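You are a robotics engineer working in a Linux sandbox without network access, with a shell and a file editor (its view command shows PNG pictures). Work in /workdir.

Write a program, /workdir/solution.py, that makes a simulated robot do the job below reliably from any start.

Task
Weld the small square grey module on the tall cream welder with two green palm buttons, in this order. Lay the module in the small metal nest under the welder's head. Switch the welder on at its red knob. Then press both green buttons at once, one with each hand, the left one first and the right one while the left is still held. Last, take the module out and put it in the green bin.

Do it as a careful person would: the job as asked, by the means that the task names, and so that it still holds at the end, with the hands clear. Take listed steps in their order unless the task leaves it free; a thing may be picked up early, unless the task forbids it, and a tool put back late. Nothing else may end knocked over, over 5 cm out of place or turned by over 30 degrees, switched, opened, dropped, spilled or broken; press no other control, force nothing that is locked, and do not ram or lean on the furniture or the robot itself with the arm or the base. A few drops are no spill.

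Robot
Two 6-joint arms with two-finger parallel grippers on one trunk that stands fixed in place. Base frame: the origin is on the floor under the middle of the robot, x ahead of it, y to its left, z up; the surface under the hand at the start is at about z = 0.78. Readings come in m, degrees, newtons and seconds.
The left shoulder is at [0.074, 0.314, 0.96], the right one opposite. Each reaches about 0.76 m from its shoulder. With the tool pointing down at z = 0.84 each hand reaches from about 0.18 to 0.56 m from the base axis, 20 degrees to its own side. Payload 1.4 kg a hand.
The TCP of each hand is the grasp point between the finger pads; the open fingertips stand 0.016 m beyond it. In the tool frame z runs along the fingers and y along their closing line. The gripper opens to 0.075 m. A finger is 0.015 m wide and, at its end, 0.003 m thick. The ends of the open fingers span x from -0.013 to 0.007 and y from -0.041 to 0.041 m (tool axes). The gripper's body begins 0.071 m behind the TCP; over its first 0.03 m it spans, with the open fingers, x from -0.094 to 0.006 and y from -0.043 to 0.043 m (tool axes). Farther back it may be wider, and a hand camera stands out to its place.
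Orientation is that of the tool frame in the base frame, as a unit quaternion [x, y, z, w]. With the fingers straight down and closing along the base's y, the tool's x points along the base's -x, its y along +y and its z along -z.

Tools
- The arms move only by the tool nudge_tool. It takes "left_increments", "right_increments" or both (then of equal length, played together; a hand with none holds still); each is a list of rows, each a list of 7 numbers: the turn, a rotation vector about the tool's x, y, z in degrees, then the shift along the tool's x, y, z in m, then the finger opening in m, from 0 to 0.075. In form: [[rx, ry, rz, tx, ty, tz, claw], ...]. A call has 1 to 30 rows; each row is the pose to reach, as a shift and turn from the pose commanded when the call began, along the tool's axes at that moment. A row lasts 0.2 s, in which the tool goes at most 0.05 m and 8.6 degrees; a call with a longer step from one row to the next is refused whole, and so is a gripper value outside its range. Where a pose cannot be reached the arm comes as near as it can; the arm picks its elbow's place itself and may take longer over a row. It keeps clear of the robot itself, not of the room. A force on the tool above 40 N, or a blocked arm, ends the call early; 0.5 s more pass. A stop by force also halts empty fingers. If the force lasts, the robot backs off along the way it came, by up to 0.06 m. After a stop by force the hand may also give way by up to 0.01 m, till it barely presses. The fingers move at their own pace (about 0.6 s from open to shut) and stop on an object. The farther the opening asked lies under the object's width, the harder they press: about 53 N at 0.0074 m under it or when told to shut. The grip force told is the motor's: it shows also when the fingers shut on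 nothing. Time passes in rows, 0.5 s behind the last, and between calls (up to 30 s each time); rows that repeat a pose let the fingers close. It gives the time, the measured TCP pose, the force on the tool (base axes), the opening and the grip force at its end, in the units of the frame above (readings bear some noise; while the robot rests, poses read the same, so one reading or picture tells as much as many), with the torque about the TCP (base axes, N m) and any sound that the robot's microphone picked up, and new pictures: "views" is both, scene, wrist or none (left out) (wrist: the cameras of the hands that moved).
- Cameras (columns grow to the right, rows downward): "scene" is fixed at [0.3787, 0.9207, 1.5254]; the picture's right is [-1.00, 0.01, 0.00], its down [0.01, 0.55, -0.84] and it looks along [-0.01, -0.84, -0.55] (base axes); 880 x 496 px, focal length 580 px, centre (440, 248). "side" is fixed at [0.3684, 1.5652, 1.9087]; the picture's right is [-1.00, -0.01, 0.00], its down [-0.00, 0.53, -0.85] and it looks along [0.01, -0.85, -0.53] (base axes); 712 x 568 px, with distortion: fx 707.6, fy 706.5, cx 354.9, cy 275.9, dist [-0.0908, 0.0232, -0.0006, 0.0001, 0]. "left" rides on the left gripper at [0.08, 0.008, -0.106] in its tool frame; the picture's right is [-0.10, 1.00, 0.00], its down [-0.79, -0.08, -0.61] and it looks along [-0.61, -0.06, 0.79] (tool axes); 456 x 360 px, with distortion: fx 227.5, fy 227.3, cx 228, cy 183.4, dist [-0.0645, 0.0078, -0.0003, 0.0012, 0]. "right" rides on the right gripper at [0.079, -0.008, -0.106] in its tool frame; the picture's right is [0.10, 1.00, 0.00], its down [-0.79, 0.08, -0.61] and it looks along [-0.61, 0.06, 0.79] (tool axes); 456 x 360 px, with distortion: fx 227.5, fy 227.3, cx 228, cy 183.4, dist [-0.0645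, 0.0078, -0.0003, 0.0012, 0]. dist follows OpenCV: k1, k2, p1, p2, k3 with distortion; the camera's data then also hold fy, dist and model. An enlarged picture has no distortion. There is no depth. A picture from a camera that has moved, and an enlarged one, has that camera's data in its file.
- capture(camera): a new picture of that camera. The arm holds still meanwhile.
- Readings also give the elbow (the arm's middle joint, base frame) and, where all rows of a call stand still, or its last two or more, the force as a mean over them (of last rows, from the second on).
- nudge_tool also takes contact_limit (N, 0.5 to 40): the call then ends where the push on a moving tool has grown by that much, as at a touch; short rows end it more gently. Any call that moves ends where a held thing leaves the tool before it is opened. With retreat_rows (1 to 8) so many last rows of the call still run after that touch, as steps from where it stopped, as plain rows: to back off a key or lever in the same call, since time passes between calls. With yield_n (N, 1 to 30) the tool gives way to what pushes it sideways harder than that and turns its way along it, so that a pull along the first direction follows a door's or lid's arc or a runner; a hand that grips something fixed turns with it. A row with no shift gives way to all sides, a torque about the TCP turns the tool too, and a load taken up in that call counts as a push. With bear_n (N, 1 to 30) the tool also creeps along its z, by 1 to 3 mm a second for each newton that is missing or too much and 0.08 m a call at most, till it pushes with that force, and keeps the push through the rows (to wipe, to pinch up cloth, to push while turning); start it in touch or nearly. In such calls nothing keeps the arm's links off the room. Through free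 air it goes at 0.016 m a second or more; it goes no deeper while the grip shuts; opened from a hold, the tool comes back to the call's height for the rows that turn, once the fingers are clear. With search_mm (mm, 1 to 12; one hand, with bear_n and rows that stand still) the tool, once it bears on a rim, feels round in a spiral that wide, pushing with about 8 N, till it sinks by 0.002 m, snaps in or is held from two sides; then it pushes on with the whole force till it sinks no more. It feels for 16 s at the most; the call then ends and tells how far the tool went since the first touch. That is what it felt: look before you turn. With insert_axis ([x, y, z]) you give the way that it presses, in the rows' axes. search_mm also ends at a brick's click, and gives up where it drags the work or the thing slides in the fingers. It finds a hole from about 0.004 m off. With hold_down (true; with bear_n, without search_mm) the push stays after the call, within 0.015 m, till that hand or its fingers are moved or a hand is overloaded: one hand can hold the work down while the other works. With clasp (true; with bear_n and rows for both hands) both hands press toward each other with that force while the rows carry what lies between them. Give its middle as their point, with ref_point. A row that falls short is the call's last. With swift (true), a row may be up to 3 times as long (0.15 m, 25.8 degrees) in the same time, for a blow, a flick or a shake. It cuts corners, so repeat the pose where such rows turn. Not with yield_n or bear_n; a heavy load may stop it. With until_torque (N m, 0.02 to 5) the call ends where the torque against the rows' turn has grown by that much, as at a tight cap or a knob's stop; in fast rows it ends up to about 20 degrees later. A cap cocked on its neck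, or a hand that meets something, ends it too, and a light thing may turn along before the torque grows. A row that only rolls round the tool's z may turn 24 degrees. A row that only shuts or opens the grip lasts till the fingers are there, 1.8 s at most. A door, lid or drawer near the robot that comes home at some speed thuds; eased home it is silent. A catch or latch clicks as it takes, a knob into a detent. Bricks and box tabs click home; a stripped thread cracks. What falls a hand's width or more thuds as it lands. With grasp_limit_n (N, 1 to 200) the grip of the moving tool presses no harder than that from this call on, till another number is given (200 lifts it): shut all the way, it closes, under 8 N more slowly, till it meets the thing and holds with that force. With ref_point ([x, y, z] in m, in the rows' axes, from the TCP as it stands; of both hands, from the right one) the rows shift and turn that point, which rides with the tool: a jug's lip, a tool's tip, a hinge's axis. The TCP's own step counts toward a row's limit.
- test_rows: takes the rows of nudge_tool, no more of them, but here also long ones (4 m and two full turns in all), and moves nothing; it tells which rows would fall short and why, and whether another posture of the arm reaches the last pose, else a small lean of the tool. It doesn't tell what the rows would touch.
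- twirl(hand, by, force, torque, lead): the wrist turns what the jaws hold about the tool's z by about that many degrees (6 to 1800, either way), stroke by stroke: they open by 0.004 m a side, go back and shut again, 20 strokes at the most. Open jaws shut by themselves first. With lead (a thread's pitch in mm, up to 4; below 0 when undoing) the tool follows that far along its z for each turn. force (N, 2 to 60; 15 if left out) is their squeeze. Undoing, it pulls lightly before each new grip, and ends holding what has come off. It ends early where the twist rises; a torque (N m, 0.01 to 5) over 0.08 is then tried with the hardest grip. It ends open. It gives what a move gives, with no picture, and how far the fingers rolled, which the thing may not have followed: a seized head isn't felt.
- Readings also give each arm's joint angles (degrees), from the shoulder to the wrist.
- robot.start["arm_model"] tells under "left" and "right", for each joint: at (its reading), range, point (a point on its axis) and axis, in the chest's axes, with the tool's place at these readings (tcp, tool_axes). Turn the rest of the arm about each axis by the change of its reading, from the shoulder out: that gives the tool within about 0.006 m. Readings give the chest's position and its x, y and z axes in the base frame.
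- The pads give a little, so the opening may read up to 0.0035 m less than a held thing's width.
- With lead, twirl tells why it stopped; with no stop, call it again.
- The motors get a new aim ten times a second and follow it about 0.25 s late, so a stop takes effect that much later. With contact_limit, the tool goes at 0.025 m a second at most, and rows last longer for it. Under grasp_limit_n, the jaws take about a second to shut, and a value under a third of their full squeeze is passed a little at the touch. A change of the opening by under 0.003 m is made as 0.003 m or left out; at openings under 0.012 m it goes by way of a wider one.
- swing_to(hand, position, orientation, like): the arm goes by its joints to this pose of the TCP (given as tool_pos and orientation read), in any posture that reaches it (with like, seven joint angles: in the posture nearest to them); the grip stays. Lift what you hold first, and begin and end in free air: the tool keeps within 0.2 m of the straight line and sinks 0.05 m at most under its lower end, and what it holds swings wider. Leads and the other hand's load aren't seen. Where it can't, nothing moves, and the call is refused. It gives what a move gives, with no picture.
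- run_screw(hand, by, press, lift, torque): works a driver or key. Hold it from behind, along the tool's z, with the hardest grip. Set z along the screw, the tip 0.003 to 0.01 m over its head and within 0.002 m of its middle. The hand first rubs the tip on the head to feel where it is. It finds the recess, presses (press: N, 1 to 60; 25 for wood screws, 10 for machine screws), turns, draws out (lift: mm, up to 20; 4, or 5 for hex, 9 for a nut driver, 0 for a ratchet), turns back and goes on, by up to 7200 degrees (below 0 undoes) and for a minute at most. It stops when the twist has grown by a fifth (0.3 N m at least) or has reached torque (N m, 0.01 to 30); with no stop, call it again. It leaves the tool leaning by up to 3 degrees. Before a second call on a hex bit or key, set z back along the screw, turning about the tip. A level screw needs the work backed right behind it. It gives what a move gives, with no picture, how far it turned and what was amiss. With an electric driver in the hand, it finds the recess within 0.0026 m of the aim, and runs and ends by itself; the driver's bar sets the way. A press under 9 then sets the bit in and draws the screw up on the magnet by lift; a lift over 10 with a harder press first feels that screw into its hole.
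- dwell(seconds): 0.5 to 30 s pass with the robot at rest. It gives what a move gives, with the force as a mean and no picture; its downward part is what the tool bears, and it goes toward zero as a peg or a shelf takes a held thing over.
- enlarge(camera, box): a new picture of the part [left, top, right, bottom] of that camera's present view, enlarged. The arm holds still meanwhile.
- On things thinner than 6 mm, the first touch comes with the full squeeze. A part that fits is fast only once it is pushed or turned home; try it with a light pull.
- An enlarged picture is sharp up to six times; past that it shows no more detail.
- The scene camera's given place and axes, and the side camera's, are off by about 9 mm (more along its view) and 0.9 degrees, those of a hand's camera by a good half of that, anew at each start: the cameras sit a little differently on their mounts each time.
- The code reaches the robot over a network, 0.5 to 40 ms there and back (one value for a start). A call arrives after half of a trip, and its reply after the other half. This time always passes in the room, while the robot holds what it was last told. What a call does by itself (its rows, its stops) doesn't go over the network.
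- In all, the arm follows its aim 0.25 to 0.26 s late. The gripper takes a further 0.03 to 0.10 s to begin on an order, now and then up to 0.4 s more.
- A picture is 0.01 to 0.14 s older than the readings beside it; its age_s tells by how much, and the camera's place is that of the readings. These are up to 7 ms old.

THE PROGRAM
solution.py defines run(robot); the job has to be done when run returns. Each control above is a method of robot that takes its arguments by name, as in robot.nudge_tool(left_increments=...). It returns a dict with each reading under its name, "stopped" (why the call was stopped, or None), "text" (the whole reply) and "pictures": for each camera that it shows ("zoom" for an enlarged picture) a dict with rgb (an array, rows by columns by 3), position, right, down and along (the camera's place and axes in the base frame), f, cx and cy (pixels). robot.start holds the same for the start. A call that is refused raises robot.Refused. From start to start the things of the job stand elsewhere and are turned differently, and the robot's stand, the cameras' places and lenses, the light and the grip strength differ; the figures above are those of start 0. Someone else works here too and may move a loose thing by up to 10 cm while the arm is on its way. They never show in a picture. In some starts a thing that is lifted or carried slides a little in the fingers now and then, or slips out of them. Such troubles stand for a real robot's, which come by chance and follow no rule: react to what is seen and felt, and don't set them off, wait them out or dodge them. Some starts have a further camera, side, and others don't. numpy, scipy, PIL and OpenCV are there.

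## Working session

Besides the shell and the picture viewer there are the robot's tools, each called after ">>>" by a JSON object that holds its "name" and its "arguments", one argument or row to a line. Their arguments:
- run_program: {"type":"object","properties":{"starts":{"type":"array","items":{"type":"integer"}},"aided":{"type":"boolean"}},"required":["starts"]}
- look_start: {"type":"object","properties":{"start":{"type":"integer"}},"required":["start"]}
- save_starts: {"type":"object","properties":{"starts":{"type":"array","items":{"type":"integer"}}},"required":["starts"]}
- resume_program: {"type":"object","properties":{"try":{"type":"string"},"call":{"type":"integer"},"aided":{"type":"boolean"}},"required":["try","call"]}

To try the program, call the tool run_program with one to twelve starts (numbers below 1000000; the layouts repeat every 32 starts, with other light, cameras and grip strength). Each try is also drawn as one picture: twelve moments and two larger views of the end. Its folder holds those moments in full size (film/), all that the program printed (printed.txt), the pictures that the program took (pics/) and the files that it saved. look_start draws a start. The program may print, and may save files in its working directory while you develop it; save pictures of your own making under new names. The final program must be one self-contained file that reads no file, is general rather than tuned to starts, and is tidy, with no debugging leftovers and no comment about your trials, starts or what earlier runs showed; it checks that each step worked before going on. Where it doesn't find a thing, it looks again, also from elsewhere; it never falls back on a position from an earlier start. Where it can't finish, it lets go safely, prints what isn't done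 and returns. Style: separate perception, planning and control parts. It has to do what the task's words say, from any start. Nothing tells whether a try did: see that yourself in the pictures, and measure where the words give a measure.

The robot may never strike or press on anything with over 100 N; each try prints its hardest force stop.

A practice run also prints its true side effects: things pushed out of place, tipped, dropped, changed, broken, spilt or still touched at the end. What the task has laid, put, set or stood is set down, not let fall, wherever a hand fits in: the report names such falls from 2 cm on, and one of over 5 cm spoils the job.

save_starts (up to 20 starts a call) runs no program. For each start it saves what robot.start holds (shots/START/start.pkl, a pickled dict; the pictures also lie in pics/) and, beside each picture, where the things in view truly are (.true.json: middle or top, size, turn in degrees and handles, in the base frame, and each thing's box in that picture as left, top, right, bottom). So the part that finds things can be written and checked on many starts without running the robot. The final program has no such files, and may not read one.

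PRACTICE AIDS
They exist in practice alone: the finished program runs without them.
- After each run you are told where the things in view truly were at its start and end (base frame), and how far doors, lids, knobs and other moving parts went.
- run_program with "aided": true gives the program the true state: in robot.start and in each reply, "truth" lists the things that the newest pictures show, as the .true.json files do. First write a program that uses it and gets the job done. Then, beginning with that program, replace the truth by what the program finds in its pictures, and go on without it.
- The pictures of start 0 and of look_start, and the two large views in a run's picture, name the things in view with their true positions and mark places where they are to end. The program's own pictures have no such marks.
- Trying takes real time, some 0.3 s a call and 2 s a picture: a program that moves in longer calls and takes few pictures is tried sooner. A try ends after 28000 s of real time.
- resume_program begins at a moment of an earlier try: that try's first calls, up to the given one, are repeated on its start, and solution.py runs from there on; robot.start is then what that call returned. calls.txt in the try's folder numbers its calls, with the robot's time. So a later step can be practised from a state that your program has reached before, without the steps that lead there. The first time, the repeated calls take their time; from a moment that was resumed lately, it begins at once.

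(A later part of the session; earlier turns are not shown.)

```bash
cd /workdir && cat src/a_geom.py src/b_model.py src/g_hand.py
```

```text
import contextlib
import functools
import itertools
from dataclasses import dataclass

import cv2
import numpy as np
from scipy.ndimage import map_coordinates, maximum_filter
from scipy.spatial import ConvexHull
from scipy.spatial.transform import Rotation


# ---------------------------------------------------------------- geometry

def rot(vector):
    """Rotation matrix of a rotation vector in radians."""
    return cv2.Rodrigues(np.asarray(vector, float))[0]


def rotvec(matrix):
    return Rotation.from_matrix(matrix).as_rotvec()


def frame(position=(0, 0, 0), rotation=np.eye(3)):
    pose = np.eye(4)
    pose[:3, :3], pose[:3, 3] = rotation, position
    return pose


def upright(position, yaw):
    """A frame with z up, turned by yaw degrees."""
    return frame(position, rot([0, 0, np.radians(yaw)]))


def tool_frame(position, yaw, tilt, roll=0.0):
    """A tool pose whose fingers lean by tilt degrees from straight down towards the heading yaw."""
    return frame(position, Rotation.from_euler("ZYZ", [yaw, 180 - tilt, roll], degrees=True).as_matrix())


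def twist(six):
    """The pose made of a shift and a rotation vector."""
    return frame(six[:3], rot(six[3:]))


def untwist(pose):
    return np.r_[pose[:3, 3], rotvec(pose[:3, :3])]


def inverse(pose):
    return frame(-pose[:3, :3].T @ pose[:3, 3], pose[:3, :3].T)


def apply(pose, points):
    return np.asarray(points) @ pose[:3, :3].T + pose[:3, 3]


def shifted(pose, shift):
    return frame(pose[:3, 3] + shift, pose[:3, :3])


def gap_between(first, second):
    """How far apart two poses are: (metres, degrees)."""
    step = untwist(inverse(first) @ second)
    return np.linalg.norm(step[:3]), np.degrees(np.linalg.norm(step[3:]))


def in_steps(corners, metres, degrees):
    """The poses after the first on straight lines through corners, at most so far apart."""
    poses = []
    for first, second in zip(corners, corners[1:]):
        count = max(1, int(np.ceil(max(np.divide(gap_between(first, second), (metres, degrees))))))
        step = untwist(inverse(first) @ second)
        poses += [first @ twist(step * (k + 1) / count) for k in range(count)]
    return poses


def yaw_of(pose):
    return np.degrees(np.arctan2(-pose[0, 1], pose[1, 1]))


def wrap(angle, period=360.0):
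    return (angle + period / 2) % period - period / 2


def box(xs, ys, zs):
    return np.array(list(itertools.product(xs, ys, zs)), float)


def lathe(centre, profile, axis=2, sides=24):
    """Corners of a solid of revolution; profile lists (radius, height along the axis)."""
    angle = np.arange(sides) * 2 * np.pi / sides
    rings = [np.c_[r * np.cos(angle), r * np.sin(angle), np.full(sides, h)] for r, h in profile]
    return np.roll(np.vstack(rings), axis - 2, axis=1) + centre


def slab(half_x, half_y, radius, zs):
    """Corners of a box with rounded upright edges."""
    angle = np.radians([0, 30, 60, 90])
    arc = np.c_[half_x - radius + radius * np.cos(angle), half_y - radius + radius * np.sin(angle)]
    return np.array([[sx * x, sy * y, z] for sx in (1, -1) for sy in (1, -1) for x, y in arc for z in zs])


def planes_of(corners):
    return np.unique(ConvexHull(corners).equations.round(9), axis=0)


# ---------------------------------------------------------------- shapes of the things and of the hand
# The welder's frame has its origin in the middle of the nest's top, with x away from the robot.
# The module's and the bin's frames are upright and lie in the middle of the ground that they stand on.
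# The module's stance is the angle by which it is tipped about y: on edge, its label looks along x.

TABLE_Z = 0.78
NEST_HEIGHT = 0.045
BASE_HEIGHT = 0.03
BASE_BOX = ((-0.083, 0.168), (-0.145, 0.145), (-NEST_HEIGHT, BASE_HEIGHT - NEST_HEIGHT))
NEST_BOX = ((-0.041, 0.041), (-0.041, 0.041), (BASE_HEIGHT - NEST_HEIGHT, 0))
BUTTONS = {"left": np.array([-0.05, 0.115, 0.009]), "right": np.array([-0.05, -0.115, 0.009])}
KNOB = np.array([-0.066, 0.0, 0.245])
KNOB_ON = 90.0
LAMP, DISPLAY = np.array([-0.042, 0.0, 0.3413]), np.array([-0.0422, 0.0, 0.3902])
MODULE_HALF, MODULE_TOP = 0.026, 0.0185
FACE_UP, ON_EDGE, FACE_DOWN = 0, 90, 180
TOPPLING_ANGLE = 69
BIN_HALF, BIN_MOUTH, BIN_FLOOR = (0.1042, 0.08), (0.097, 0.0721), (0.0896, 0.0645)
BIN_TOP, BIN_FLOOR_Z = 0.06, 0.004
CLUTTER_TOP = 0.022
WIDE_OPEN = 0.075
FINGERTIP = np.array([0.005, 0.0, 0.016])
HAND_BOXES = [((-0.13, 0.01), (-0.07, 0.07), (-0.28, 0.02)), ((0, 0.11), (-0.025, 0.025), (-0.14, -0.095))]

GREEN = (-0.5, 1.0, -0.5)
PALE = (0.5, -1.0, 0.5)
RED = (1.0, -0.6, -0.4)
GLOW = (2.0, -1.0, 0.0)
DARK = (-0.3, -0.4, -0.3)
BRIGHT = (0.3, 0.4, 0.3)
GREY = (0.8, -1.0, 0.2)
DEEP_GREEN = (0.0, 0.9, -0.9)


class Part:
    """A convex piece of a thing, and how its edge shows: the colour mix that is higher inside it.

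    A part with no colour only hides others. only picks the outline points to use and most limits their number;
    facing keeps the side of a level outline that is near to the camera (1) or far from it (-1).
    An unsigned edge may step either way, and a part that doesn't hide is only an outline.
    """

    def __init__(self, corners, colour=None, signed=True, only=None, most=90, facing=0, hides=True):
        self.corners, self.colour, self.signed = corners, colour, signed
        self.only, self.most, self.facing = only, most, facing
        solid = np.linalg.matrix_rank(corners - corners[0], tol=1e-6) == 3
        self.planes = planes_of(corners) if solid and hides else None


def knob_parts(angle):
    turn = frame((0, 0, KNOB[2]), rot([np.radians(angle), 0, 0]))
    disc = lathe((0, 0, 0), [(0.0177, -0.0427), (0.0177, -0.0411)], axis=0)
    bar = box((KNOB[0], -0.0427), (-0.0058, 0.0058), (-0.0185, 0.0185))
    return [Part(apply(turn, disc), RED, only=lambda spots: np.abs(apply(inverse(turn), spots)[:, 1]) > 0.008),
            Part(apply(turn, bar))]


def welder_parts(knob_angle, from_low):
    """The nest's shiny sides mirror the base, and seen from low down a button's rim is lost against its stem."""
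    dome = [(0.0193, -0.0068), (0.0193, 0.0011), (0.016, 0.0052), (0.0073, 0.0088), (0.001, 0.0091)]
    wide, narrow = (-0.0412, 0.0412), (-0.0385, 0.0385)
    bevel = np.vstack([box(wide, narrow, (-0.0027,)), box(narrow, wide, (-0.0027,)), box(narrow, narrow, (0,))])
    plate = np.vstack([bevel, bevel * [1, 1, 0] - [0, 0, 0.015]])
    rim = (lambda spots: spots[:, 2] > -0.0065) if from_low else None
    return [*(Part(lathe(top * [1, 1, 0], dome, sides=16), GREEN, only=rim) for top in BUTTONS.values()),
            *(Part(box((-0.0135, 0.0197), (side * 0.0336, side * 0.0394), (0, 0.0023)), DARK) for side in (1, -1)),
            Part(box((0.0337, 0.0394), (-0.0196, 0.0196), (0, 0.0023)), DARK),
            Part(plate, BRIGHT, signed=False, only=lambda spots: spots[:, 2] > -0.014, most=150),
            Part(bevel, BRIGHT, signed=False, most=150, facing=1, hides=False),
            Part(lathe((0, 0, 0), [(0.0239, 0.0742), (0.0115, 0.1026)]), BRIGHT, signed=False),
            Part(lathe((0, 0, 0), [(0.0236, 0.1119), (0.0236, 0.1274)]), DARK),
            Part(lathe((0, 0, 0), [(0.02, 0.1274), (0.02, 0.19)]), BRIGHT, signed=False,
                 only=lambda spots: np.abs(spots[:, 2] - 0.155) < 0.02),
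            Part(lathe(LAMP, [(0.0052, 0), (0.0042, -0.0022)], axis=0, sides=12), GREEN),
            Part(DISPLAY + box((0, 0.003), (-0.03, 0.03), (-0.0143, 0.0143)), DARK),
            Part(box((-0.038, 0.165), (-0.037, 0.037), (0.185, 0.44))),
            Part(box(BASE_BOX[0], BASE_BOX[1], (-NEST_HEIGHT, -0.0155))),
            *knob_parts(knob_angle)]


def tipped(angle):
    """The module's own frame when it is tipped about y so far, placed so that it comes to rest over the origin."""
    flat, turn = box(*[(-MODULE_HALF, MODULE_HALF)] * 2, (0, MODULE_TOP)), rot([0, np.radians(angle), 0])
    corners = flat @ turn.T
    lowest = np.argmin(corners[:, 2])
    shift = flat[lowest, 0] - corners[lowest, 0] if abs(angle) < TOPPLING_ANGLE else -corners[:, 0].mean()
    return frame([shift, 0, -corners[lowest, 2]], turn)


@functools.cache
def module_parts(angle):
    """Body, top and label of the module, tipped by angle."""
    body, top = (apply(tipped(angle), slab(MODULE_HALF, MODULE_HALF, 0.0034, zs))
                 for zs in ((0, MODULE_TOP), (MODULE_TOP,)))
    label = apply(tipped(angle), slab(0.0122, 0.0092, 0.0015, (MODULE_TOP + 0.002,)))
    return [Part(body, BRIGHT, signed=False, most=160), Part(top, BRIGHT, signed=False, most=120), Part(label, BRIGHT)]


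@functools.cache
def bin_parts():
    """The walls show greener than the table, the rim and the floor."""
    body = Part(np.vstack([slab(0.099, 0.076, 0.012, (BIN_TOP - 0.004,)), slab(0.087, 0.067, 0.008, (0,))]), GREEN,
                only=lambda spots: spots[:, 2] < 0.045, most=160, hides=False)
    posts = [np.array([[*BIN_MOUTH, BIN_TOP - 0.001], [*np.add(BIN_FLOOR, 0.002), 0]]) * [x, y, 1]
             for x, y in ((1, 1), (1, -1), (-1, -1), (-1, 1))]
    walls = [np.vstack([posts[index - 1], post]) for index, post in enumerate(posts)]
    return [body, *(Part(np.vstack([wall, wall * [1.005, 1.005, 1]])) for wall in walls),
            Part(slab(*BIN_HALF, 0.014, (BIN_TOP,)), PALE, most=160, facing=1),
            Part(slab(*BIN_MOUTH, 0.01, (BIN_TOP,)), GREEN, most=160, facing=-1),
            Part(slab(*BIN_FLOOR, 0.006, (BIN_FLOOR_Z,)), PALE, most=160, facing=-1)]


def finger_parts(width):
    parts = []
    for side in (1, -1):
        def finger(*rings):
            return np.array([[x, side * (width / 2 + y), z] for ring in rings for x, y, z in ring])

        tip = [(0.0057, 0, 0.016), (0.0057, 0.0028, 0.016), (-0.006, 0, 0.0153), (-0.006, 0.0028, 0.0153)]
        kink = [(0.006, 0, -0.0106), (0.006, 0.0073, -0.0106), (-0.026, 0, -0.0106), (-0.026, 0.005, -0.0106)]
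        root = [(0.0055, 0.002, -0.058), (0.0055, 0.0275, -0.058), (-0.0542, 0.0034, -0.036), (-0.0542, 0.008, -0.036)]

        def clear_of_body(spots):
            outer = (np.abs(spots[:, 1]) > width / 2 + 0.008) & (spots[:, 2] > -0.05) & (spots[:, 0] > 0)
            return (spots[:, 2] < -0.012) & ((spots[:, 2] > -0.033) | outer)

        parts += [Part(finger(tip, kink), DARK, only=lambda spots: spots[:, 2] > -0.004),
                  Part(finger(kink, root), DARK, only=clear_of_body)]
    return parts


def gripper_solids(width):
    """The fingers and the gripper's body as convex solids in the tool's frame."""
    section = ((0.006, 0.016, 0.003), (-0.007, 0.016, 0.003), (0.006, -0.062, 0.03), (-0.094, -0.06, 0.02))
    fingers = [np.array([[x, side * (width / 2 + y), z] for x, z, thick in section for y in (0, thick)])
               for side in (1, -1)]
    return [*fingers, box((-0.094, 0.008), (-0.045, 0.045), (-0.11, -0.064))]


def camera_solids():
    """The hand's camera and its stalk as convex solids in the tool's frame."""
    housing = box((-0.013, 0.013), (-0.021, 0.021), (-0.013, 0.013))
    return [box((-0.015, 0.08), (-0.012, 0.012), (-0.123, -0.108)),
            apply(frame((0.089, 0, -0.118), rot([0, -0.66, 0])), housing)]


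def module_box(stance):
    """The room that the module takes up, as (xs, ys, zs)."""
    half, top = (MODULE_TOP / 2, 2 * MODULE_HALF) if stance == ON_EDGE else (MODULE_HALF, MODULE_TOP)
    return (-half, half), (-MODULE_HALF, MODULE_HALF), (0, top)


def module_solid(stance):
    return box(*module_box(stance))


def welder_boxes():
    """The room that the welder takes up."""
    feet = [((x - 0.013, x + 0.013), (side * 0.145, side * 0.173), (-NEST_HEIGHT, 0.002 - NEST_HEIGHT))
            for x in (-0.02, 0.115) for side in (1, -1)]
    buttons = [((x - 0.018, x + 0.018), (y - 0.018, y + 0.018), (-0.015, z)) for x, y, z in BUTTONS.values()]
    return [BASE_BOX, NEST_BOX, *feet, *buttons,
            ((0.05, 0.168), (-0.03, 0.03), (-0.015, 0.185)),
            *(((-x, x), (-y, y), (0.074, 0.185)) for x, y in ((0.0235, 0.008), (0.017, 0.017), (0.008, 0.0235))),
            ((-0.029, 0.0), (-0.006, 0.006), (0.112, 0.128)),
            ((-0.041, 0.168), (-0.04, 0.04), (0.185, 0.6)),
            ((-0.02, 0.06), (-0.06, 0.0), (0.2, 0.3)),
            ((KNOB[0], -0.041), (-0.017, 0.017), (KNOB[2] - 0.017, KNOB[2] + 0.017))]


def bin_boxes():
    """The bin's floor, and its flaring walls in three bands."""
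    (long, wide), boxes = BIN_HALF, []
    for band in range(3):
        inner = BIN_FLOOR + np.subtract(BIN_MOUTH, BIN_FLOOR) * (band + 0.5) / 3
        zs = (band * BIN_TOP / 3, (band + 1) * BIN_TOP / 3)
        for side in (1, -1):
            boxes += [((side * inner[0], side * long), (-wide, wide), zs),
                      ((-long, long), (side * inner[1], side * wide), zs)]
    return [((-long, long), (-wide, wide), (0, BIN_FLOOR_Z)), *boxes]


# ---------------------------------------------------------------- control: one hand

JOINT_LAG = np.radians([0.2, 0.56, 0.4, 0.32, 0.25, 0.25])
JOINT_AT_GOAL = np.radians(0.1)
JOINT_STIFFNESS = np.array([80.0, 80.0, 80.0, 10.0, 10.0, 10.0])
ROW_METRES, ROW_DEGREES, MOST_ROWS = 0.045, 8.0, 30
LOAD_SAG, FEEL_STAGE = 0.004, 0.028
HELD_WIDTHS = (0.046, 0.055)
FAST, SLOW, CREEP = (0.03, 6.0), (0.01, 3.0), (0.003, 1.0)


class Trouble(Exception):
    """A step that didn't work out; the text says how."""


class Hand:
    """One arm with its gripper and camera. All poses given and returned are true ones, not readings."""

    def __init__(self, robot, side):
        self.robot, self.side = robot, side
        self.outward = 1 if side == "left" else -1
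        start = robot.start
        chest = frame(start["chest position"], np.transpose(start["chest axes"]))
        self.arm = Kinematics(start["arm_model"][side], chest)
        self.calibration = Calibration()
        self.note(start)
        self.aim, self.opening = self.read, WIDE_OPEN
        self.mount = inverse(self.read) @ View(start["pictures"][side]).pose
        self.grip = None

    def note(self, reply):
        self.read = frame(reply[f"{self.side}_tool_pos"],
                          Rotation.from_quat(reply[f"{self.side}_orientation"]).as_matrix())
        self.width = reply[f"{self.side}_grip_width"]
        self.heard = " ".join(line for line in reply.get("text", "").splitlines() if line.startswith("heard:"))

    @property
    def pose(self):
        return self.calibration.true(self.read)

    def holds(self):
        return HELD_WIDTHS[0] < self.width < HELD_WIDTHS[1]

    def carrying(self):
        return self.grip is not None and self.holds()

    def wait(self, seconds):
        """Let time pass; tells what was heard."""
        self.note(self.robot.dwell(seconds=seconds))
        return self.heard

    def look(self, points=None):
        """A picture from the hand's camera, with the given points enlarged if there are any."""
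        self.wait(0.5)
        views, camera = [View(self.robot.capture(camera=self.side)["pictures"][self.side])], self.pose @ self.mount
        if points is not None:
            pixels = views[0].project(apply(inverse(camera), points))
            corners = np.clip([pixels.min(axis=0) - 10, pixels.max(axis=0) + 10], 0, views[0].size - 1).astype(int)
            if np.all(corners[1] - corners[0] > 20):
                reply = self.robot.enlarge(camera=self.side, box=corners.ravel().tolist())
                views.append(View(reply["pictures"]["zoom"]))
        sight = Sight(views, camera, blockers_of(gripper_solids(self.width), inverse(self.mount), 0.0015))
        if self.grip is None:
            return sight
        return sight.without([module_solid(FACE_UP)], self.pose @ inverse(self.grip), 0.005)

    def led(self, reads, leads):
        """The commands that run ahead of these readings by these joint angles."""
        ahead = (self.arm.forward(self.arm.solve(reads)[0])[2] @ np.array(leads)[..., None])[..., 0]
        return [frame(read[:3, 3] + step[:3], rot(step[3:]) @ read[:3, :3]) for read, step in zip(reads, ahead)]

    def aims_for(self, poses):
        """Commands that lead each joint by as much as its friction holds it back, and where each last turned round."""
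        reads = [self.calibration.read(pose) for pose in poses]
        aim, passed, *path = self.arm.solve([self.aim, self.read, *reads])[0]
        leads, turned = [np.clip(aim - passed, -3 * JOINT_LAG, 3 * JOINT_LAG)], passed
        for angles in path:
            moves = np.abs(angles - passed) > JOINT_AT_GOAL
            leads.append(np.where(moves, np.sign(angles - passed) * JOINT_LAG, leads[-1]))
            turned = np.where(leads[-1] * leads[-2] < 0, passed, turned)
            passed = np.where(moves, angles, passed)
        return self.led(reads, leads[1:]), leads[-1], turned

    def anchor(self, lead, turned):
        """Commands count from the last one, so after a free move take that to lie nearer to where friction puts it."""
        (aim, now), miss = self.arm.solve([self.aim, self.read])
        if miss.max() < 0.001:
            dragged = np.sign(lead) * (now - turned) > JOINT_AT_GOAL
            likely = np.where(dragged, lead, np.clip(aim - now, -JOINT_LAG, JOINT_LAG))
            self.aim = self.led([self.read], [(likely + aim - now) / 2])[0]

    def rows(self, aims):
        steps = [untwist(inverse(self.aim) @ aim) for aim in aims]
        return [[*np.degrees(step[3:]).tolist(), *step[:3].tolist(), self.opening] for step in steps]

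    def follow(self, reply, aims):
        """Keep track of the command; a stop sets it to the measured pose."""
        self.note(reply)
        self.aim = self.read if reply["stopped"] else aims[-1]

    def play(self, aims, **options):
        """Send the aims; returns why the robot stopped early, or None."""
        aims = in_steps([self.aim, *aims], ROW_METRES, ROW_DEGREES)
        for first in range(0, len(aims), MOST_ROWS):
            batch = aims[first:first + MOST_ROWS]
            reply = self.robot.nudge_tool(**{f"{self.side}_increments": self.rows(batch)}, **options)
            self.follow(reply, batch)
            if self.grip is not None and self.opening == 0 and not self.holds():
                raise Trouble("the module slipped out of the fingers")
            if reply["stopped"]:
                return reply["stopped"]
        return None

    def move(self, corners, pace=FAST):
        """Go through free air along straight lines, easing into the end."""
        path = [self.pose, *in_steps([self.pose, *corners], *pace)]
        aims, lead, turned = self.aims_for(path[1:-1] + in_steps(path[-2:], *SLOW))
        if self.play(aims) or gap_between(self.pose, corners[-1])[0] > (0.03 if pace == FAST else 0.016):
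            raise Trouble(f"the {self.side} hand was held up on its way")
        self.anchor(lead, turned)

    def reach(self, corners, metres=0.002):
        """Move slowly, then correct the command till the readings say that the hand is at the last corner."""
        self.move(corners, SLOW)
        for _ in range(4):
            if np.any(np.greater(gap_between(self.pose, corners[-1]), (metres, 1.2))):
                self.correct(corners[-1])
        if gap_between(self.pose, corners[-1])[0] > metres + 0.006:
            raise Trouble(f"the {self.side} hand was held up on its way")

    def correct(self, pose):
        """Move the command by what the hand misses, and take up most of the play of joints that have to turn round."""
        read = self.calibration.read(pose)
        aim, now, goal = self.arm.solve([self.aim, self.read, read])[0]
        way = np.sign(goal - now) * (np.abs(goal - now) > JOINT_AT_GOAL)
        kick = way * np.clip(0.5 * JOINT_LAG - way * (aim - now), 0, 1.5 * JOINT_LAG)
        self.play(in_steps([self.aim, *self.led([read @ inverse(self.read) @ self.aim], [kick])], 0.005, 1.5))

    def feel(self, pose):
        """Creep towards pose, in stages so short that the soft arm can't push hard; tells how far short it stays."""
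        way = pose[:3, 3] - self.pose[:3, 3]
        way /= np.linalg.norm(way)
        for stage in in_steps([self.pose, pose], FEEL_STAGE, 10):
            stopped = self.play(self.aims_for(in_steps([self.pose, stage], *CREEP))[0])
            if stopped or (stage[:3, 3] - self.pose[:3, 3]) @ way > 0.008:
                break
        return (pose[:3, 3] - self.pose[:3, 3]) @ way

    def relax(self):
        """Stop pushing on what the hand touches."""
        aim, now = self.arm.solve([self.aim, self.read])[0]
        self.play(self.led([self.read], [np.clip(aim - now, -0.3 * JOINT_LAG, 0.3 * JOINT_LAG)]))

    def roll(self, degrees):
        """Turn the wrist about the fingers' axis, and on by as much as the readings say that it fell short."""
        start, left = self.read, degrees
        for _ in range(3):
            if abs(left) >= 3:
                self.play(in_steps([self.aim, self.aim @ upright((0, 0, 0), left)], ROW_METRES, 5.0))
                left = degrees - yaw_of(inverse(start) @ self.read)

    def push_down(self, pose, newtons):
        """Push that much harder on what lies at pose, leading each joint by its give so that the tip doesn't slide."""
        lifts = self.arm.forward(self.arm.solve([self.read])[0])[2][0, 2]
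        aim = self.led([self.aim], [-newtons * lifts / JOINT_STIFFNESS])[0]
        aside = pose[:2, 3] - self.pose[:2, 3]
        return self.play(in_steps([self.aim, shifted(aim, [*0.5 * aside, 0])], *CREEP))

    def set_opening(self, opening, **options):
        self.opening = float(opening)
        self.play([self.aim] * 3, **options)

    def carry(self, grip):
        """Note that the module is now held with this grip, or with None that it isn't; its weight lowers the arm."""
        sag = LOAD_SAG * ((grip is not None) - (self.grip is not None))
        self.aim, self.grip = shifted(self.aim, [0, 0, -sag]), grip
```

```bash
cd /workdir && cat src/c_fit.py src/d_find.py
```

```text
# ---------------------------------------------------------------- perception: outlines in pictures

FAINT_EDGE, CLEAR_EDGE = 0.02, 0.12
EDGE_NOISE = 2.0


class View:
    """One picture and the model of its camera."""

    def __init__(self, picture):
        self.rgb = np.asarray(picture["rgb"])
        self.size = np.array(self.rgb.shape[1::-1])
        axes = np.array([picture["right"], picture["down"], picture["along"]], float).T
        self.pose = frame(picture["position"], Rotation.from_matrix(axes).as_matrix())
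        self.focal = np.array([picture["f"], picture.get("fy", picture["f"])], float)
        self.centre = np.array([picture["cx"], picture["cy"]], float) - 0.5
        self.dist = np.array(picture.get("dist", [0.0] * 5), float)
        self._maps = {}

    def project(self, points):
        """Pixels of points in the camera's frame; points far outside the view land outside the picture."""
        depth = np.maximum(points[..., 2], 1e-3)
        x, y = points[..., 0] / depth, points[..., 1] / depth
        k1, k2, p1, p2, k3 = self.dist
        r2 = np.minimum(x * x + y * y, 3.0)
        gain = 1 + r2 * (k1 + r2 * (k2 + r2 * k3))
        xc, yc = np.clip(x, -2, 2), np.clip(y, -2, 2)
        u = x * gain + 2 * p1 * xc * yc + p2 * (r2 + 2 * xc * xc)
        v = y * gain + p1 * (r2 + 2 * yc * yc) + 2 * p2 * xc * yc
        return np.stack([u, v], -1) * self.focal + self.centre

    def holds(self, pixels, margin=1.0):
        return np.all((pixels >= margin) & (pixels <= self.size - 1 - margin), axis=-1)

    def channel(self, weights, blur):
        """A weighted sum of the log colours, whose steps depend on neither brightness nor colour cast."""
        key = (weights, blur)
        if key not in self._maps:
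            smooth = cv2.GaussianBlur(self.rgb.astype(np.float32), (0, 0), blur)
            self._maps[key] = np.log(smooth + 14.0) @ np.float32(weights)
        return self._maps[key]

    def slopes(self, weights, blur):
        """The gradient of a channel, along the columns and along the rows."""
        key = (weights, blur, "slopes")
        if key not in self._maps:
            self._maps[key] = np.stack(np.gradient(self.channel(weights, blur))[::-1], -1)
        return self._maps[key]

    def sample(self, weights, blur, pixels):
        return map_coordinates(self.channel(weights, blur), [pixels[..., 1], pixels[..., 0]], order=1, mode="nearest")


@dataclass
class Outline:
    """Points on a model's visible contours, with what to expect there in one view."""
    view: View
    points: np.ndarray
    normals: np.ndarray
    parts: list
    owner: np.ndarray

    def profiles(self, pixels, offsets, blur):
        """How strongly the picture steps, the way each part's edge should, along each normal."""
        along = pixels[:, None] + offsets[None, :, None] * self.normals[:, None]
        half = 0.7 * blur * self.normals[:, None]
        steps = np.zeros(along.shape[:2])
        for index, part in enumerate(self.parts):
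            rows = self.owner == index
            if rows.any():
                inner = self.view.sample(part.colour, blur, (along - half)[rows])
                step = inner - self.view.sample(part.colour, blur, (along + half)[rows])
                steps[rows] = step if part.signed else np.abs(step)
        return steps


def hidden_by(eye, points, solids):
    """Which points cannot be seen from eye; each solid is given by the planes that bound it."""
    rays = points - eye
    hidden = np.zeros(len(points), bool)
    end = 1 - 0.0015 / np.linalg.norm(rays, axis=1)
    for planes in solids:
        slope, gap = rays @ planes[:, :3].T, -(planes[:, :3] @ eye + planes[:, 3])
        cut = gap / np.where(np.abs(slope) < 1e-12, 1e-12, slope)
        enter = np.where(slope < 0, cut, 0).max(axis=1)
        hidden |= enter < np.minimum(np.where(slope >= 0, cut, np.inf).min(axis=1), end)
    return hidden


def contour_of(corners, eye):
    """A closed line round a convex part as seen from eye, in short steps; None if the eye is too close for that."""
    rays = corners - eye
    for ahead in (rays.mean(axis=0) / np.linalg.norm(rays.mean(axis=0)), np.array([0, 0, -1.0])):
        if (rays @ ahead).min() > 0.005:
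            across = np.cross(ahead, np.eye(3)[np.argmin(np.abs(ahead))])
            flat = rays @ np.c_[across, np.cross(ahead, across)] / (rays @ ahead)[:, None]
            ring = corners[ConvexHull(flat, qhull_options="QJ").vertices]
            steps = np.linspace(ring, np.roll(ring, -1, axis=0), 12, endpoint=False, axis=1)
            return np.vstack([*steps, ring[0]])
    return None


def outline_of(parts, view, pose, blockers=(), spacing=3.0, margin=1.0):
    """The contours of parts at pose (model to camera). blockers are solids in the camera's frame."""
    eye = inverse(pose)[:3, 3]
    points, normals, owner = [np.zeros((0, 3))], [np.zeros((0, 2))], [np.zeros(0, int)]
    for index, part in enumerate(parts):
        line = None if part.colour is None else contour_of(part.corners, eye)
        if line is None:
            continue
        pixels = view.project(apply(pose, line))
        inside = view.holds(pixels, margin - 30)
        length = np.r_[0, np.cumsum(np.linalg.norm(np.diff(pixels, axis=0), axis=1) * (inside[1:] & inside[:-1]))]
        if length[-1] < spacing:
            continue
        count = int(np.clip(length[-1] / spacing, 8, part.most))
        marks = np.interp((np.arange(count) + 0.5) * length[-1] / count, length, np.arange(len(line)))
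        edge = np.minimum(marks.astype(int), len(line) - 2)
        way = np.diff(line, axis=0)[edge]
        spots = line[edge] + (marks - edge)[:, None] * way
        pixels = view.project(apply(pose, spots))
        tangent = view.project(apply(pose, spots + 0.1 * way)) - pixels
        outward = tangent[:, ::-1] * [1, -1] / (np.linalg.norm(tangent, axis=1, keepdims=True) + 1e-12)
        others = [other.planes for other in parts if other is not part and other.planes is not None]
        keep = view.holds(pixels, margin) & ~hidden_by(eye, spots, others)
        keep &= ~hidden_by(np.zeros(3), apply(pose, spots), blockers)
        if part.only is not None:
            keep &= part.only(spots)
        if part.facing:
            downward = view.project(apply(pose, spots - [0, 0, 0.01])) - pixels
            keep &= part.facing * np.sum(downward * outward, axis=1) > 0.15 * np.linalg.norm(downward, axis=1)
        points.append(spots[keep])
        normals.append(outward[keep])
        owner.append(np.full(keep.sum(), index))
    return Outline(view, np.vstack(points), np.vstack(normals), parts, np.concatenate(owner))


def nearest_edges(outline, pose, reach, blur):
    """For each outline point the pixel of the best edge within reach, and a weight from 0 to 1."""
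    pixels = outline.view.project(apply(pose, outline.points))
    pitch = max(0.25, reach / 12)
    offsets = np.arange(-reach, reach + pitch / 2, pitch)
    steps = outline.profiles(pixels, offsets, blur)
    peak = np.zeros_like(steps)
    peak[:, 1:-1] = steps[:, 1:-1] * ((steps[:, 1:-1] >= steps[:, :-2]) & (steps[:, 1:-1] >= steps[:, 2:]))
    best = np.clip(np.argmax(peak * np.exp(-0.7 * (offsets / reach) ** 2), axis=1), 1, len(offsets) - 2)
    rows = np.arange(len(best))
    before, here, after = (steps[rows, best + k] for k in (-1, 0, 1))
    fine = np.clip(0.5 * (before - after) / np.minimum(before - 2 * here + after, -1e-9), -0.5, 0.5)
    weight = np.clip((peak[rows, best] - FAINT_EDGE) / (CLEAR_EDGE - FAINT_EDGE), 0, 1)
    return pixels + (offsets[best] + fine * pitch)[:, None] * outline.normals, weight


def match(outline, placings, blur, toll=0.0):
    """How well the outline lies on edges, for each of several placings of its points in the camera's frame.

    toll is taken off for each point in the picture, so that a long outline doesn't win by its length.
    """
    pixels = np.rint(outline.view.project(placings)).astype(int)
    inside = outline.view.holds(pixels)
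    pixels[~inside] = 0
    score = np.zeros(len(placings))
    for index, part in enumerate(outline.parts):
        rows = outline.owner == index
        if rows.any():
            slopes = outline.view.slopes(part.colour, blur)[pixels[:, rows, 1], pixels[:, rows, 0]]
            step = -1.4 * blur * np.sum(slopes * outline.normals[rows], axis=-1)
            step = np.clip(step, -0.05, 0.25) if part.signed else 0.5 * np.minimum(np.abs(step), 0.25)
            score += np.sum((step - toll) * inside[:, rows], axis=1)
    return score


def slide_onto(parts, view, pose, blockers, angle):
    """Turn the camera by up to angle degrees, roll it and change its distance till the outline matches best."""
    outline = outline_of(parts, view, pose, blockers, spacing=5.0)
    if len(outline.points) < 10:
        return pose
    seen = apply(pose, outline.points)
    middle = seen.mean(axis=0)
    ahead = middle / np.linalg.norm(middle)
    across = np.cross([0, 1, 0], ahead)
    across /= np.linalg.norm(across)
    blur = float(np.round(max(1.5, view.focal[0] * np.radians(angle) / 20), 1))
    pitch = blur / view.focal[0]
    steps = np.arange(-np.radians(angle), np.radians(angle) + pitch / 2, pitch)
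    turns = np.array([a * across + b * np.cross(ahead, across) for a in steps for b in steps])
    matrices = Rotation.from_rotvec(turns).as_matrix()
    prior = 1 - 0.15 * np.sum(turns ** 2, axis=1) / np.radians(angle) ** 2
    best = (-np.inf, pose)
    for scale, roll in itertools.product((1.0, 0.93, 1.07), (0.0, -angle / 2.5, angle / 2.5)):
        change = frame((scale - 1) * middle, rot(ahead * np.radians(roll)))
        score = prior * match(outline, apply(change, seen) @ matrices.transpose(0, 2, 1), blur)
        if score.max() > best[0]:
            best = (score.max(), frame(rotation=matrices[np.argmax(score)]) @ change @ pose)
    return best[1]


def slide_along(parts, view, pose, reach, pitch):
    """Shift a thing by up to reach on the surface that it stands on; gives the best match and the pose with it."""
    outline = outline_of(parts, view, pose, spacing=5.0, margin=-120)
    steps = np.arange(-reach, reach + pitch / 2, pitch)
    shifts = box(steps, steps, (0,)) @ pose[:3, :3].T
    blur = float(np.round(max(1.0, 0.6 * pitch * view.focal[0] / np.linalg.norm(pose[:3, 3]))))
    score = match(outline, apply(pose, outline.points) + shifts[:, None], blur, toll=0.05)
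    return score.max(), shifted(pose, shifts[np.argmax(score)])


@dataclass
class Fit:
    """A fitted pose, the share of its outline's points that lie on edges, and the number of these points."""
    pose: np.ndarray
    support: float
    count: int

    def merit(self):
        return (self.support - 0.4) * self.count


def fit_outline(parts, views, pose, prior, blockers=(), reaches=(6, 4, 2.5, 1.5, 1.5)):
    """Move pose (model to camera) till the outline lies on the edges in views, all taken from one place.

    prior(pose) gives the deviations from what is known beforehand, in standard deviations.
    reaches are the search distances of the rounds, in quarters of a degree.
    """
    support, count = 0.0, 0
    for reach in reaches:
        matches = []
        for view in views:
            outline = outline_of(parts, view, pose, blockers)
            span = max(1.5, reach * view.focal[0] * np.radians(0.25))
            blur = 0.8 if span < 3 else 1.2 if span < 10 else 2.0
            matches.append((outline, *nearest_edges(outline, pose, span, blur), span))
        weight = np.concatenate([match[2] for match in matches])
        spans = np.concatenate([np.full(len(match[2]), match[3]) for match in matches])
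        if weight.sum() < 8:
            return Fit(pose, 0.0, 0)

        def misses(trial):
            gaps = [np.sum((outline.view.project(apply(trial, outline.points)) - edges) * outline.normals, axis=1)
                    for outline, edges, _, _ in matches]
            return np.r_[np.concatenate(gaps) / EDGE_NOISE, prior(trial)]

        for _ in range(4):
            miss = misses(pose)
            slope = np.array([misses(pose @ twist(1e-5 * unit)) - miss for unit in np.eye(6)]).T / 1e-5
            gaps = miss[:len(weight)] * EDGE_NOISE
            trust = np.r_[weight / (1 + (3 * gaps / spans) ** 2), np.ones(len(miss) - len(weight))]
            pose = pose @ twist(-np.linalg.solve(slope.T @ (slope * trust[:, None]), slope.T @ (trust * miss)))
        count = len(weight)
        support = np.mean((weight > 0.15) & (np.abs(gaps) < np.maximum(0.9, 0.4 * spans)))
    return Fit(pose, float(support), count)


# ---------------------------------------------------------------- perception: finding the things

WORKSPACE = ((0.4, 0.9), (-0.45, 0.45))
TABLE_PATCH = ((-0.26, 0.22), (-0.75, 0.62))
CELL = 0.002
BIN_REACH = 0.12
GOOD_FIT, SURE_FIT = 0.5, 0.62


@dataclass
class Sight:
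    """What a camera saw from one place: a picture and maybe an enlarged part of it."""
    views: list
    camera: np.ndarray
    blockers: tuple = ()

    def in_camera(self, pose):
        return inverse(self.camera) @ pose

    def without(self, solids, pose, margin):
        """The same sight, leaving out whatever these solids at pose cover."""
        return Sight(self.views, self.camera, self.blockers + blockers_of(solids, self.in_camera(pose), margin))


def grid(xs, ys, z, pitch):
    x, y = np.meshgrid(np.arange(*xs, pitch), np.arange(*ys, pitch), indexing="ij")
    return np.stack([x, y, np.full_like(x, z)], -1)


def peaks(score, count, spacing):
    """The places of the highest local maxima."""
    tops = np.argwhere((score == maximum_filter(score, spacing)) & (score > 0))
    chosen = []
    for top in sorted(tops, key=lambda top: -score[tuple(top)]):
        if len(chosen) < count and all(np.abs(top - other).max() > spacing / 2 for other in chosen):
            chosen.append(top)
    return [tuple(top) for top in chosen]


def blockers_of(solids, to_camera, margin):
    """Solids as they hide things from a camera, grown by margin."""
    return tuple(planes_of(apply(to_camera, corners)) - [0, 0, 0, margin] for corners in solids)


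def held_to(guess, sigmas, pivot=np.eye(4)):
    """A prior that keeps a pose near guess, measuring the difference in the model's frame pivot."""
    back = inverse(guess @ pivot)
    return lambda pose: untwist(back @ pose @ pivot) / sigmas


def fit_near(parts, sight, guess, sigmas, pivot=np.eye(4), search=0.0):
    """Fit parts, believed at guess in the base frame, to a sight; search is the doubt in degrees of view."""
    start = sight.in_camera(guess)
    prior, blockers = held_to(start, sigmas, pivot), sight.blockers
    pose = slide_onto(parts, sight.views[0], start, blockers, search) if search else start
    rough = fit_outline(parts, sight.views[:1], pose, prior, blockers, reaches=(6, 4, 2.5))
    fit = fit_outline(parts, sight.views, rough.pose, prior, blockers, reaches=(2.5, 1.5, 1.2))
    return Fit(sight.camera @ fit.pose, fit.support, fit.count)


def spot_welder(sights, doubts):
    """Likely places of the nest, best first, from the two green buttons and the red knob."""
    nests = grid(*WORKSPACE, TABLE_Z + NEST_HEIGHT, 0.005)
    marks = [(BUTTONS["left"] - [0, 0, 0.007], GREEN), (BUTTONS["right"] - [0, 0, 0.007], GREEN),
             (KNOB + [0.013, 0, 0], RED)]
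    score = np.zeros(nests.shape[:2])
    for sight, doubt in zip(sights, doubts):
        view, to_camera = sight.views[0], inverse(sight.camera)
        radius = 0.017 * view.focal[0] / np.linalg.norm(nests.mean(axis=(0, 1)) - sight.camera[:3, 3])
        blobs = {colour: np.clip(view.channel(colour, 0.4 * radius) - view.channel(colour, 1.6 * radius) - 0.03, 0, 0.25)
                 for colour in (GREEN, RED)}
        pixels = [view.project(apply(to_camera, nests + place)) for place, _ in marks]
        reach = np.radians(doubt) * view.focal[0]
        shifts = np.linspace(-reach, reach, 2 * int(reach / (0.7 * radius) + 1) + 1)
        best = np.zeros_like(score)
        for shift in itertools.product(shifts, shifts):
            seen = sum(map_coordinates(blobs[colour], (spots + shift).T[::-1], order=0).T
                       for spots, (_, colour) in zip(pixels, marks))
            best = np.maximum(best, seen * (1 - 0.1 * np.dot(shift, shift) / reach ** 2))
        score += best ** 2
    return [upright(nests[top], 0) for top in peaks(cv2.GaussianBlur(score, (0, 0), 1.5), 3, 17)]


class TopView:
    """A sight laid onto a level plane, on a grid in the welder's frame."""

    def __init__(self, sight, welder, height):
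        self.view, self.welder = sight.views[0], welder
        self.cells = grid(*TABLE_PATCH, height - NEST_HEIGHT, CELL)
        points = apply(sight.in_camera(welder), self.cells)
        self.pixels = self.view.project(points)
        self.seen = self.view.holds(self.pixels)
        grown = [planes - [0, 0, 0, 0.002] for planes in sight.blockers]
        self.seen[self.seen] = ~hidden_by(np.zeros(3), points[self.seen], grown)
        self.worktop = self.seen & (np.abs(self.cells[..., 0] + 0.07) < 0.09)

    def shade(self, colour):
        """A colour mix in each cell, less what is usual on the table."""
        values = self.view.sample(colour, 0.8, self.pixels)
        usual = np.median(values[self.worktop] if self.worktop.sum() > 500 else self.view.channel(colour, 0.8))
        return np.where(self.seen, values - usual, 0).astype(np.float32)

    def place(self, cell, height):
        return apply(self.welder, [*self.cells[cell][:2], height - NEST_HEIGHT])


def circle(radius):
    angles = np.radians(np.arange(0, 360, 45))
    return radius * np.c_[np.cos(angles), np.sin(angles)]


def around(shade, radius):
    """For each cell eight values on a circle round it, the lowest first."""
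    steps = np.rint(circle(radius) / CELL).astype(int)
    return np.sort([np.roll(cv2.blur(shade, (3, 3)), step, (0, 1)) for step in steps], axis=0)


def spot_module(sight, welder, height, either_side):
    """Likely places of a module that lies at this height over the table.

    It shows as a white label with grey all round or, if it may lie on either side, as a patch of its size.
    """
    top = TopView(sight, welder, height + MODULE_TOP)
    bright, grey = top.shade(BRIGHT), top.shade(GREY)
    scores = [np.minimum(cv2.blur(bright, (7, 7)) - around(bright, 0.0195)[-2], 2 * around(grey, 0.0195)[1]) - 0.15]
    if either_side:
        patch = -bright if height else grey
        scores.append(cv2.blur(around(patch, 0.018)[0] - around(patch, 0.048)[4], (5, 5)) - 0.08)
    near = (np.abs(top.cells[..., 1]) < 0.6) & (top.cells[..., 0] < 0.15) & top.seen
    return [top.place(cell, height) for score in scores for cell in peaks(score * near, 3, 25)]


def shows_label(sight, module):
    """Whether the middle of the top of the module, in this frame of its own, is much brighter than its rim."""
    view = sight.views[0]
    spots = [np.c_[circle(radius), np.full(8, MODULE_TOP + 0.001)] for radius in (0.006, 0.0195)]
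    middle, rim = (view.sample(BRIGHT, 0.8, view.project(apply(sight.in_camera(module), ring))) for ring in spots)
    return np.percentile(middle, 70) - np.median(rim) > 0.15


def display_lit(sight, welder):
    """Whether the red figures glow on the welder's front, which they do when it is on."""
    view = sight.views[0]
    patch = DISPLAY + box((0,), np.linspace(-0.02, 0.02, 21), np.linspace(-0.008, 0.008, 9))
    figures, casing = (view.sample(GLOW, 0.8, view.project(apply(sight.in_camera(welder), spots)))
                       for spots in (patch, patch - [0, 0, 0.028]))
    return np.percentile(figures, 85) - np.median(casing) > 0.45


def spot_bin(sight, welder):
    """Likely places of the bin: large patches of a deeper green than the table's."""
    top = TopView(sight, welder, 0.5 * BIN_TOP)
    score = cv2.GaussianBlur((top.shade(GREEN) > 0.12).astype(np.float32), (0, 0), 0.07 / CELL)
    return [top.place(cell, 0) for cell in peaks(score - 0.27, 2, 60)]


def fit_lying(parts, sight, guesses, search=0.0):
    """The best fit of a thing that stands on a level surface, starting from each of the guesses."""
    sigmas = np.array([0.02, 0.02, 0.004, 0.02, 0.02, 0.3])
    return max((fit_near(parts, sight, guess, sigmas, search=search) for guess in guesses), key=Fit.merit)


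def is_sure(fit):
    return fit.support > SURE_FIT and fit.count >= 45


def fit_face_up(sight, guesses, search):
    """The module's fits, none or one, with their stances."""
    fit = fit_lying(module_parts(FACE_UP), sight, guesses, search)
    return [(fit, FACE_UP)] if is_sure(fit) and shows_label(sight, fit.pose) else []


def fit_overturned(sight, guesses):
    """The module's fits as lying face down or standing on edge, with these stances."""
    def facing_camera(pose):
        return pose @ upright((0, 0, 0), 180 * ((inverse(pose) @ sight.camera)[0, 3] < 0))

    flat = fit_lying(module_parts(FACE_UP)[:2], sight, guesses, search=4)
    fits = [] if shows_label(sight, flat.pose) else [(flat, FACE_DOWN)]
    standing = fit_lying(module_parts(ON_EDGE)[:2], sight, map(facing_camera, guesses), search=4)
    standing.pose = facing_camera(standing.pose)
    if not shows_label(sight, standing.pose @ tipped(ON_EDGE)):
        standing.pose = standing.pose @ upright((0, 0, 0), 180)
    return [(fit, stance) for fit, stance in (*fits, (standing, ON_EDGE)) if is_sure(fit)]


def fit_bin(sight, guess, turns):
    """The bin's pose near guess, trying it turned by each of turns; None if it doesn't show there.

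    From close by its outline changes with its place, so the ground is then searched in smaller tiles.
    """
    tiles = int(np.ceil(BIN_REACH / (0.25 * gap_between(sight.camera, guess)[0])))
    middles = np.linspace(-BIN_REACH, BIN_REACH, 2 * tiles + 1)[1::2]
    starts = [sight.in_camera(guess @ upright((x, y, 0), turn))
              for x, y, turn in itertools.product(middles, middles, turns)]
    slid = sorted((slide_along(bin_parts(), sight.views[0], start, BIN_REACH / tiles, 0.005) for start in starts),
                  key=lambda result: -result[0])
    fit = fit_lying(bin_parts(), sight, [guess, *(sight.camera @ pose for _, pose in slid[:5])], search=3)
    return upright([*fit.pose[:2, 3], TABLE_Z], yaw_of(fit.pose)) if fit.support > 0.68 and fit.count >= 70 else None


def map_table(sight, welder):
    """The table's front edge as an x of the welder's frame, which cells were seen, and which of them aren't bare."""
    top = TopView(sight, welder, 0.5 * CLUTTER_TOP)
    tint = np.hypot(cv2.blur(top.shade(GREY), (3, 3)), cv2.blur(top.shade(DEEP_GREEN), (3, 3)))
    odd = (tint > 0.17) & top.seen
    bare = (top.seen & ~odd).sum(axis=1) > 0.5 * np.maximum(top.seen.sum(axis=1), 40)
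    front = int(np.argmax(np.convolve(bare, np.ones(8), "valid") == 8))
    edge = top.cells[front, 0, 0] if front > 3 and odd[front - 3].sum() > 20 else None
    return edge, top.seen, cv2.morphologyEx(odd.astype(np.uint8), cv2.MORPH_OPEN, np.ones((3, 3))) > 0
```

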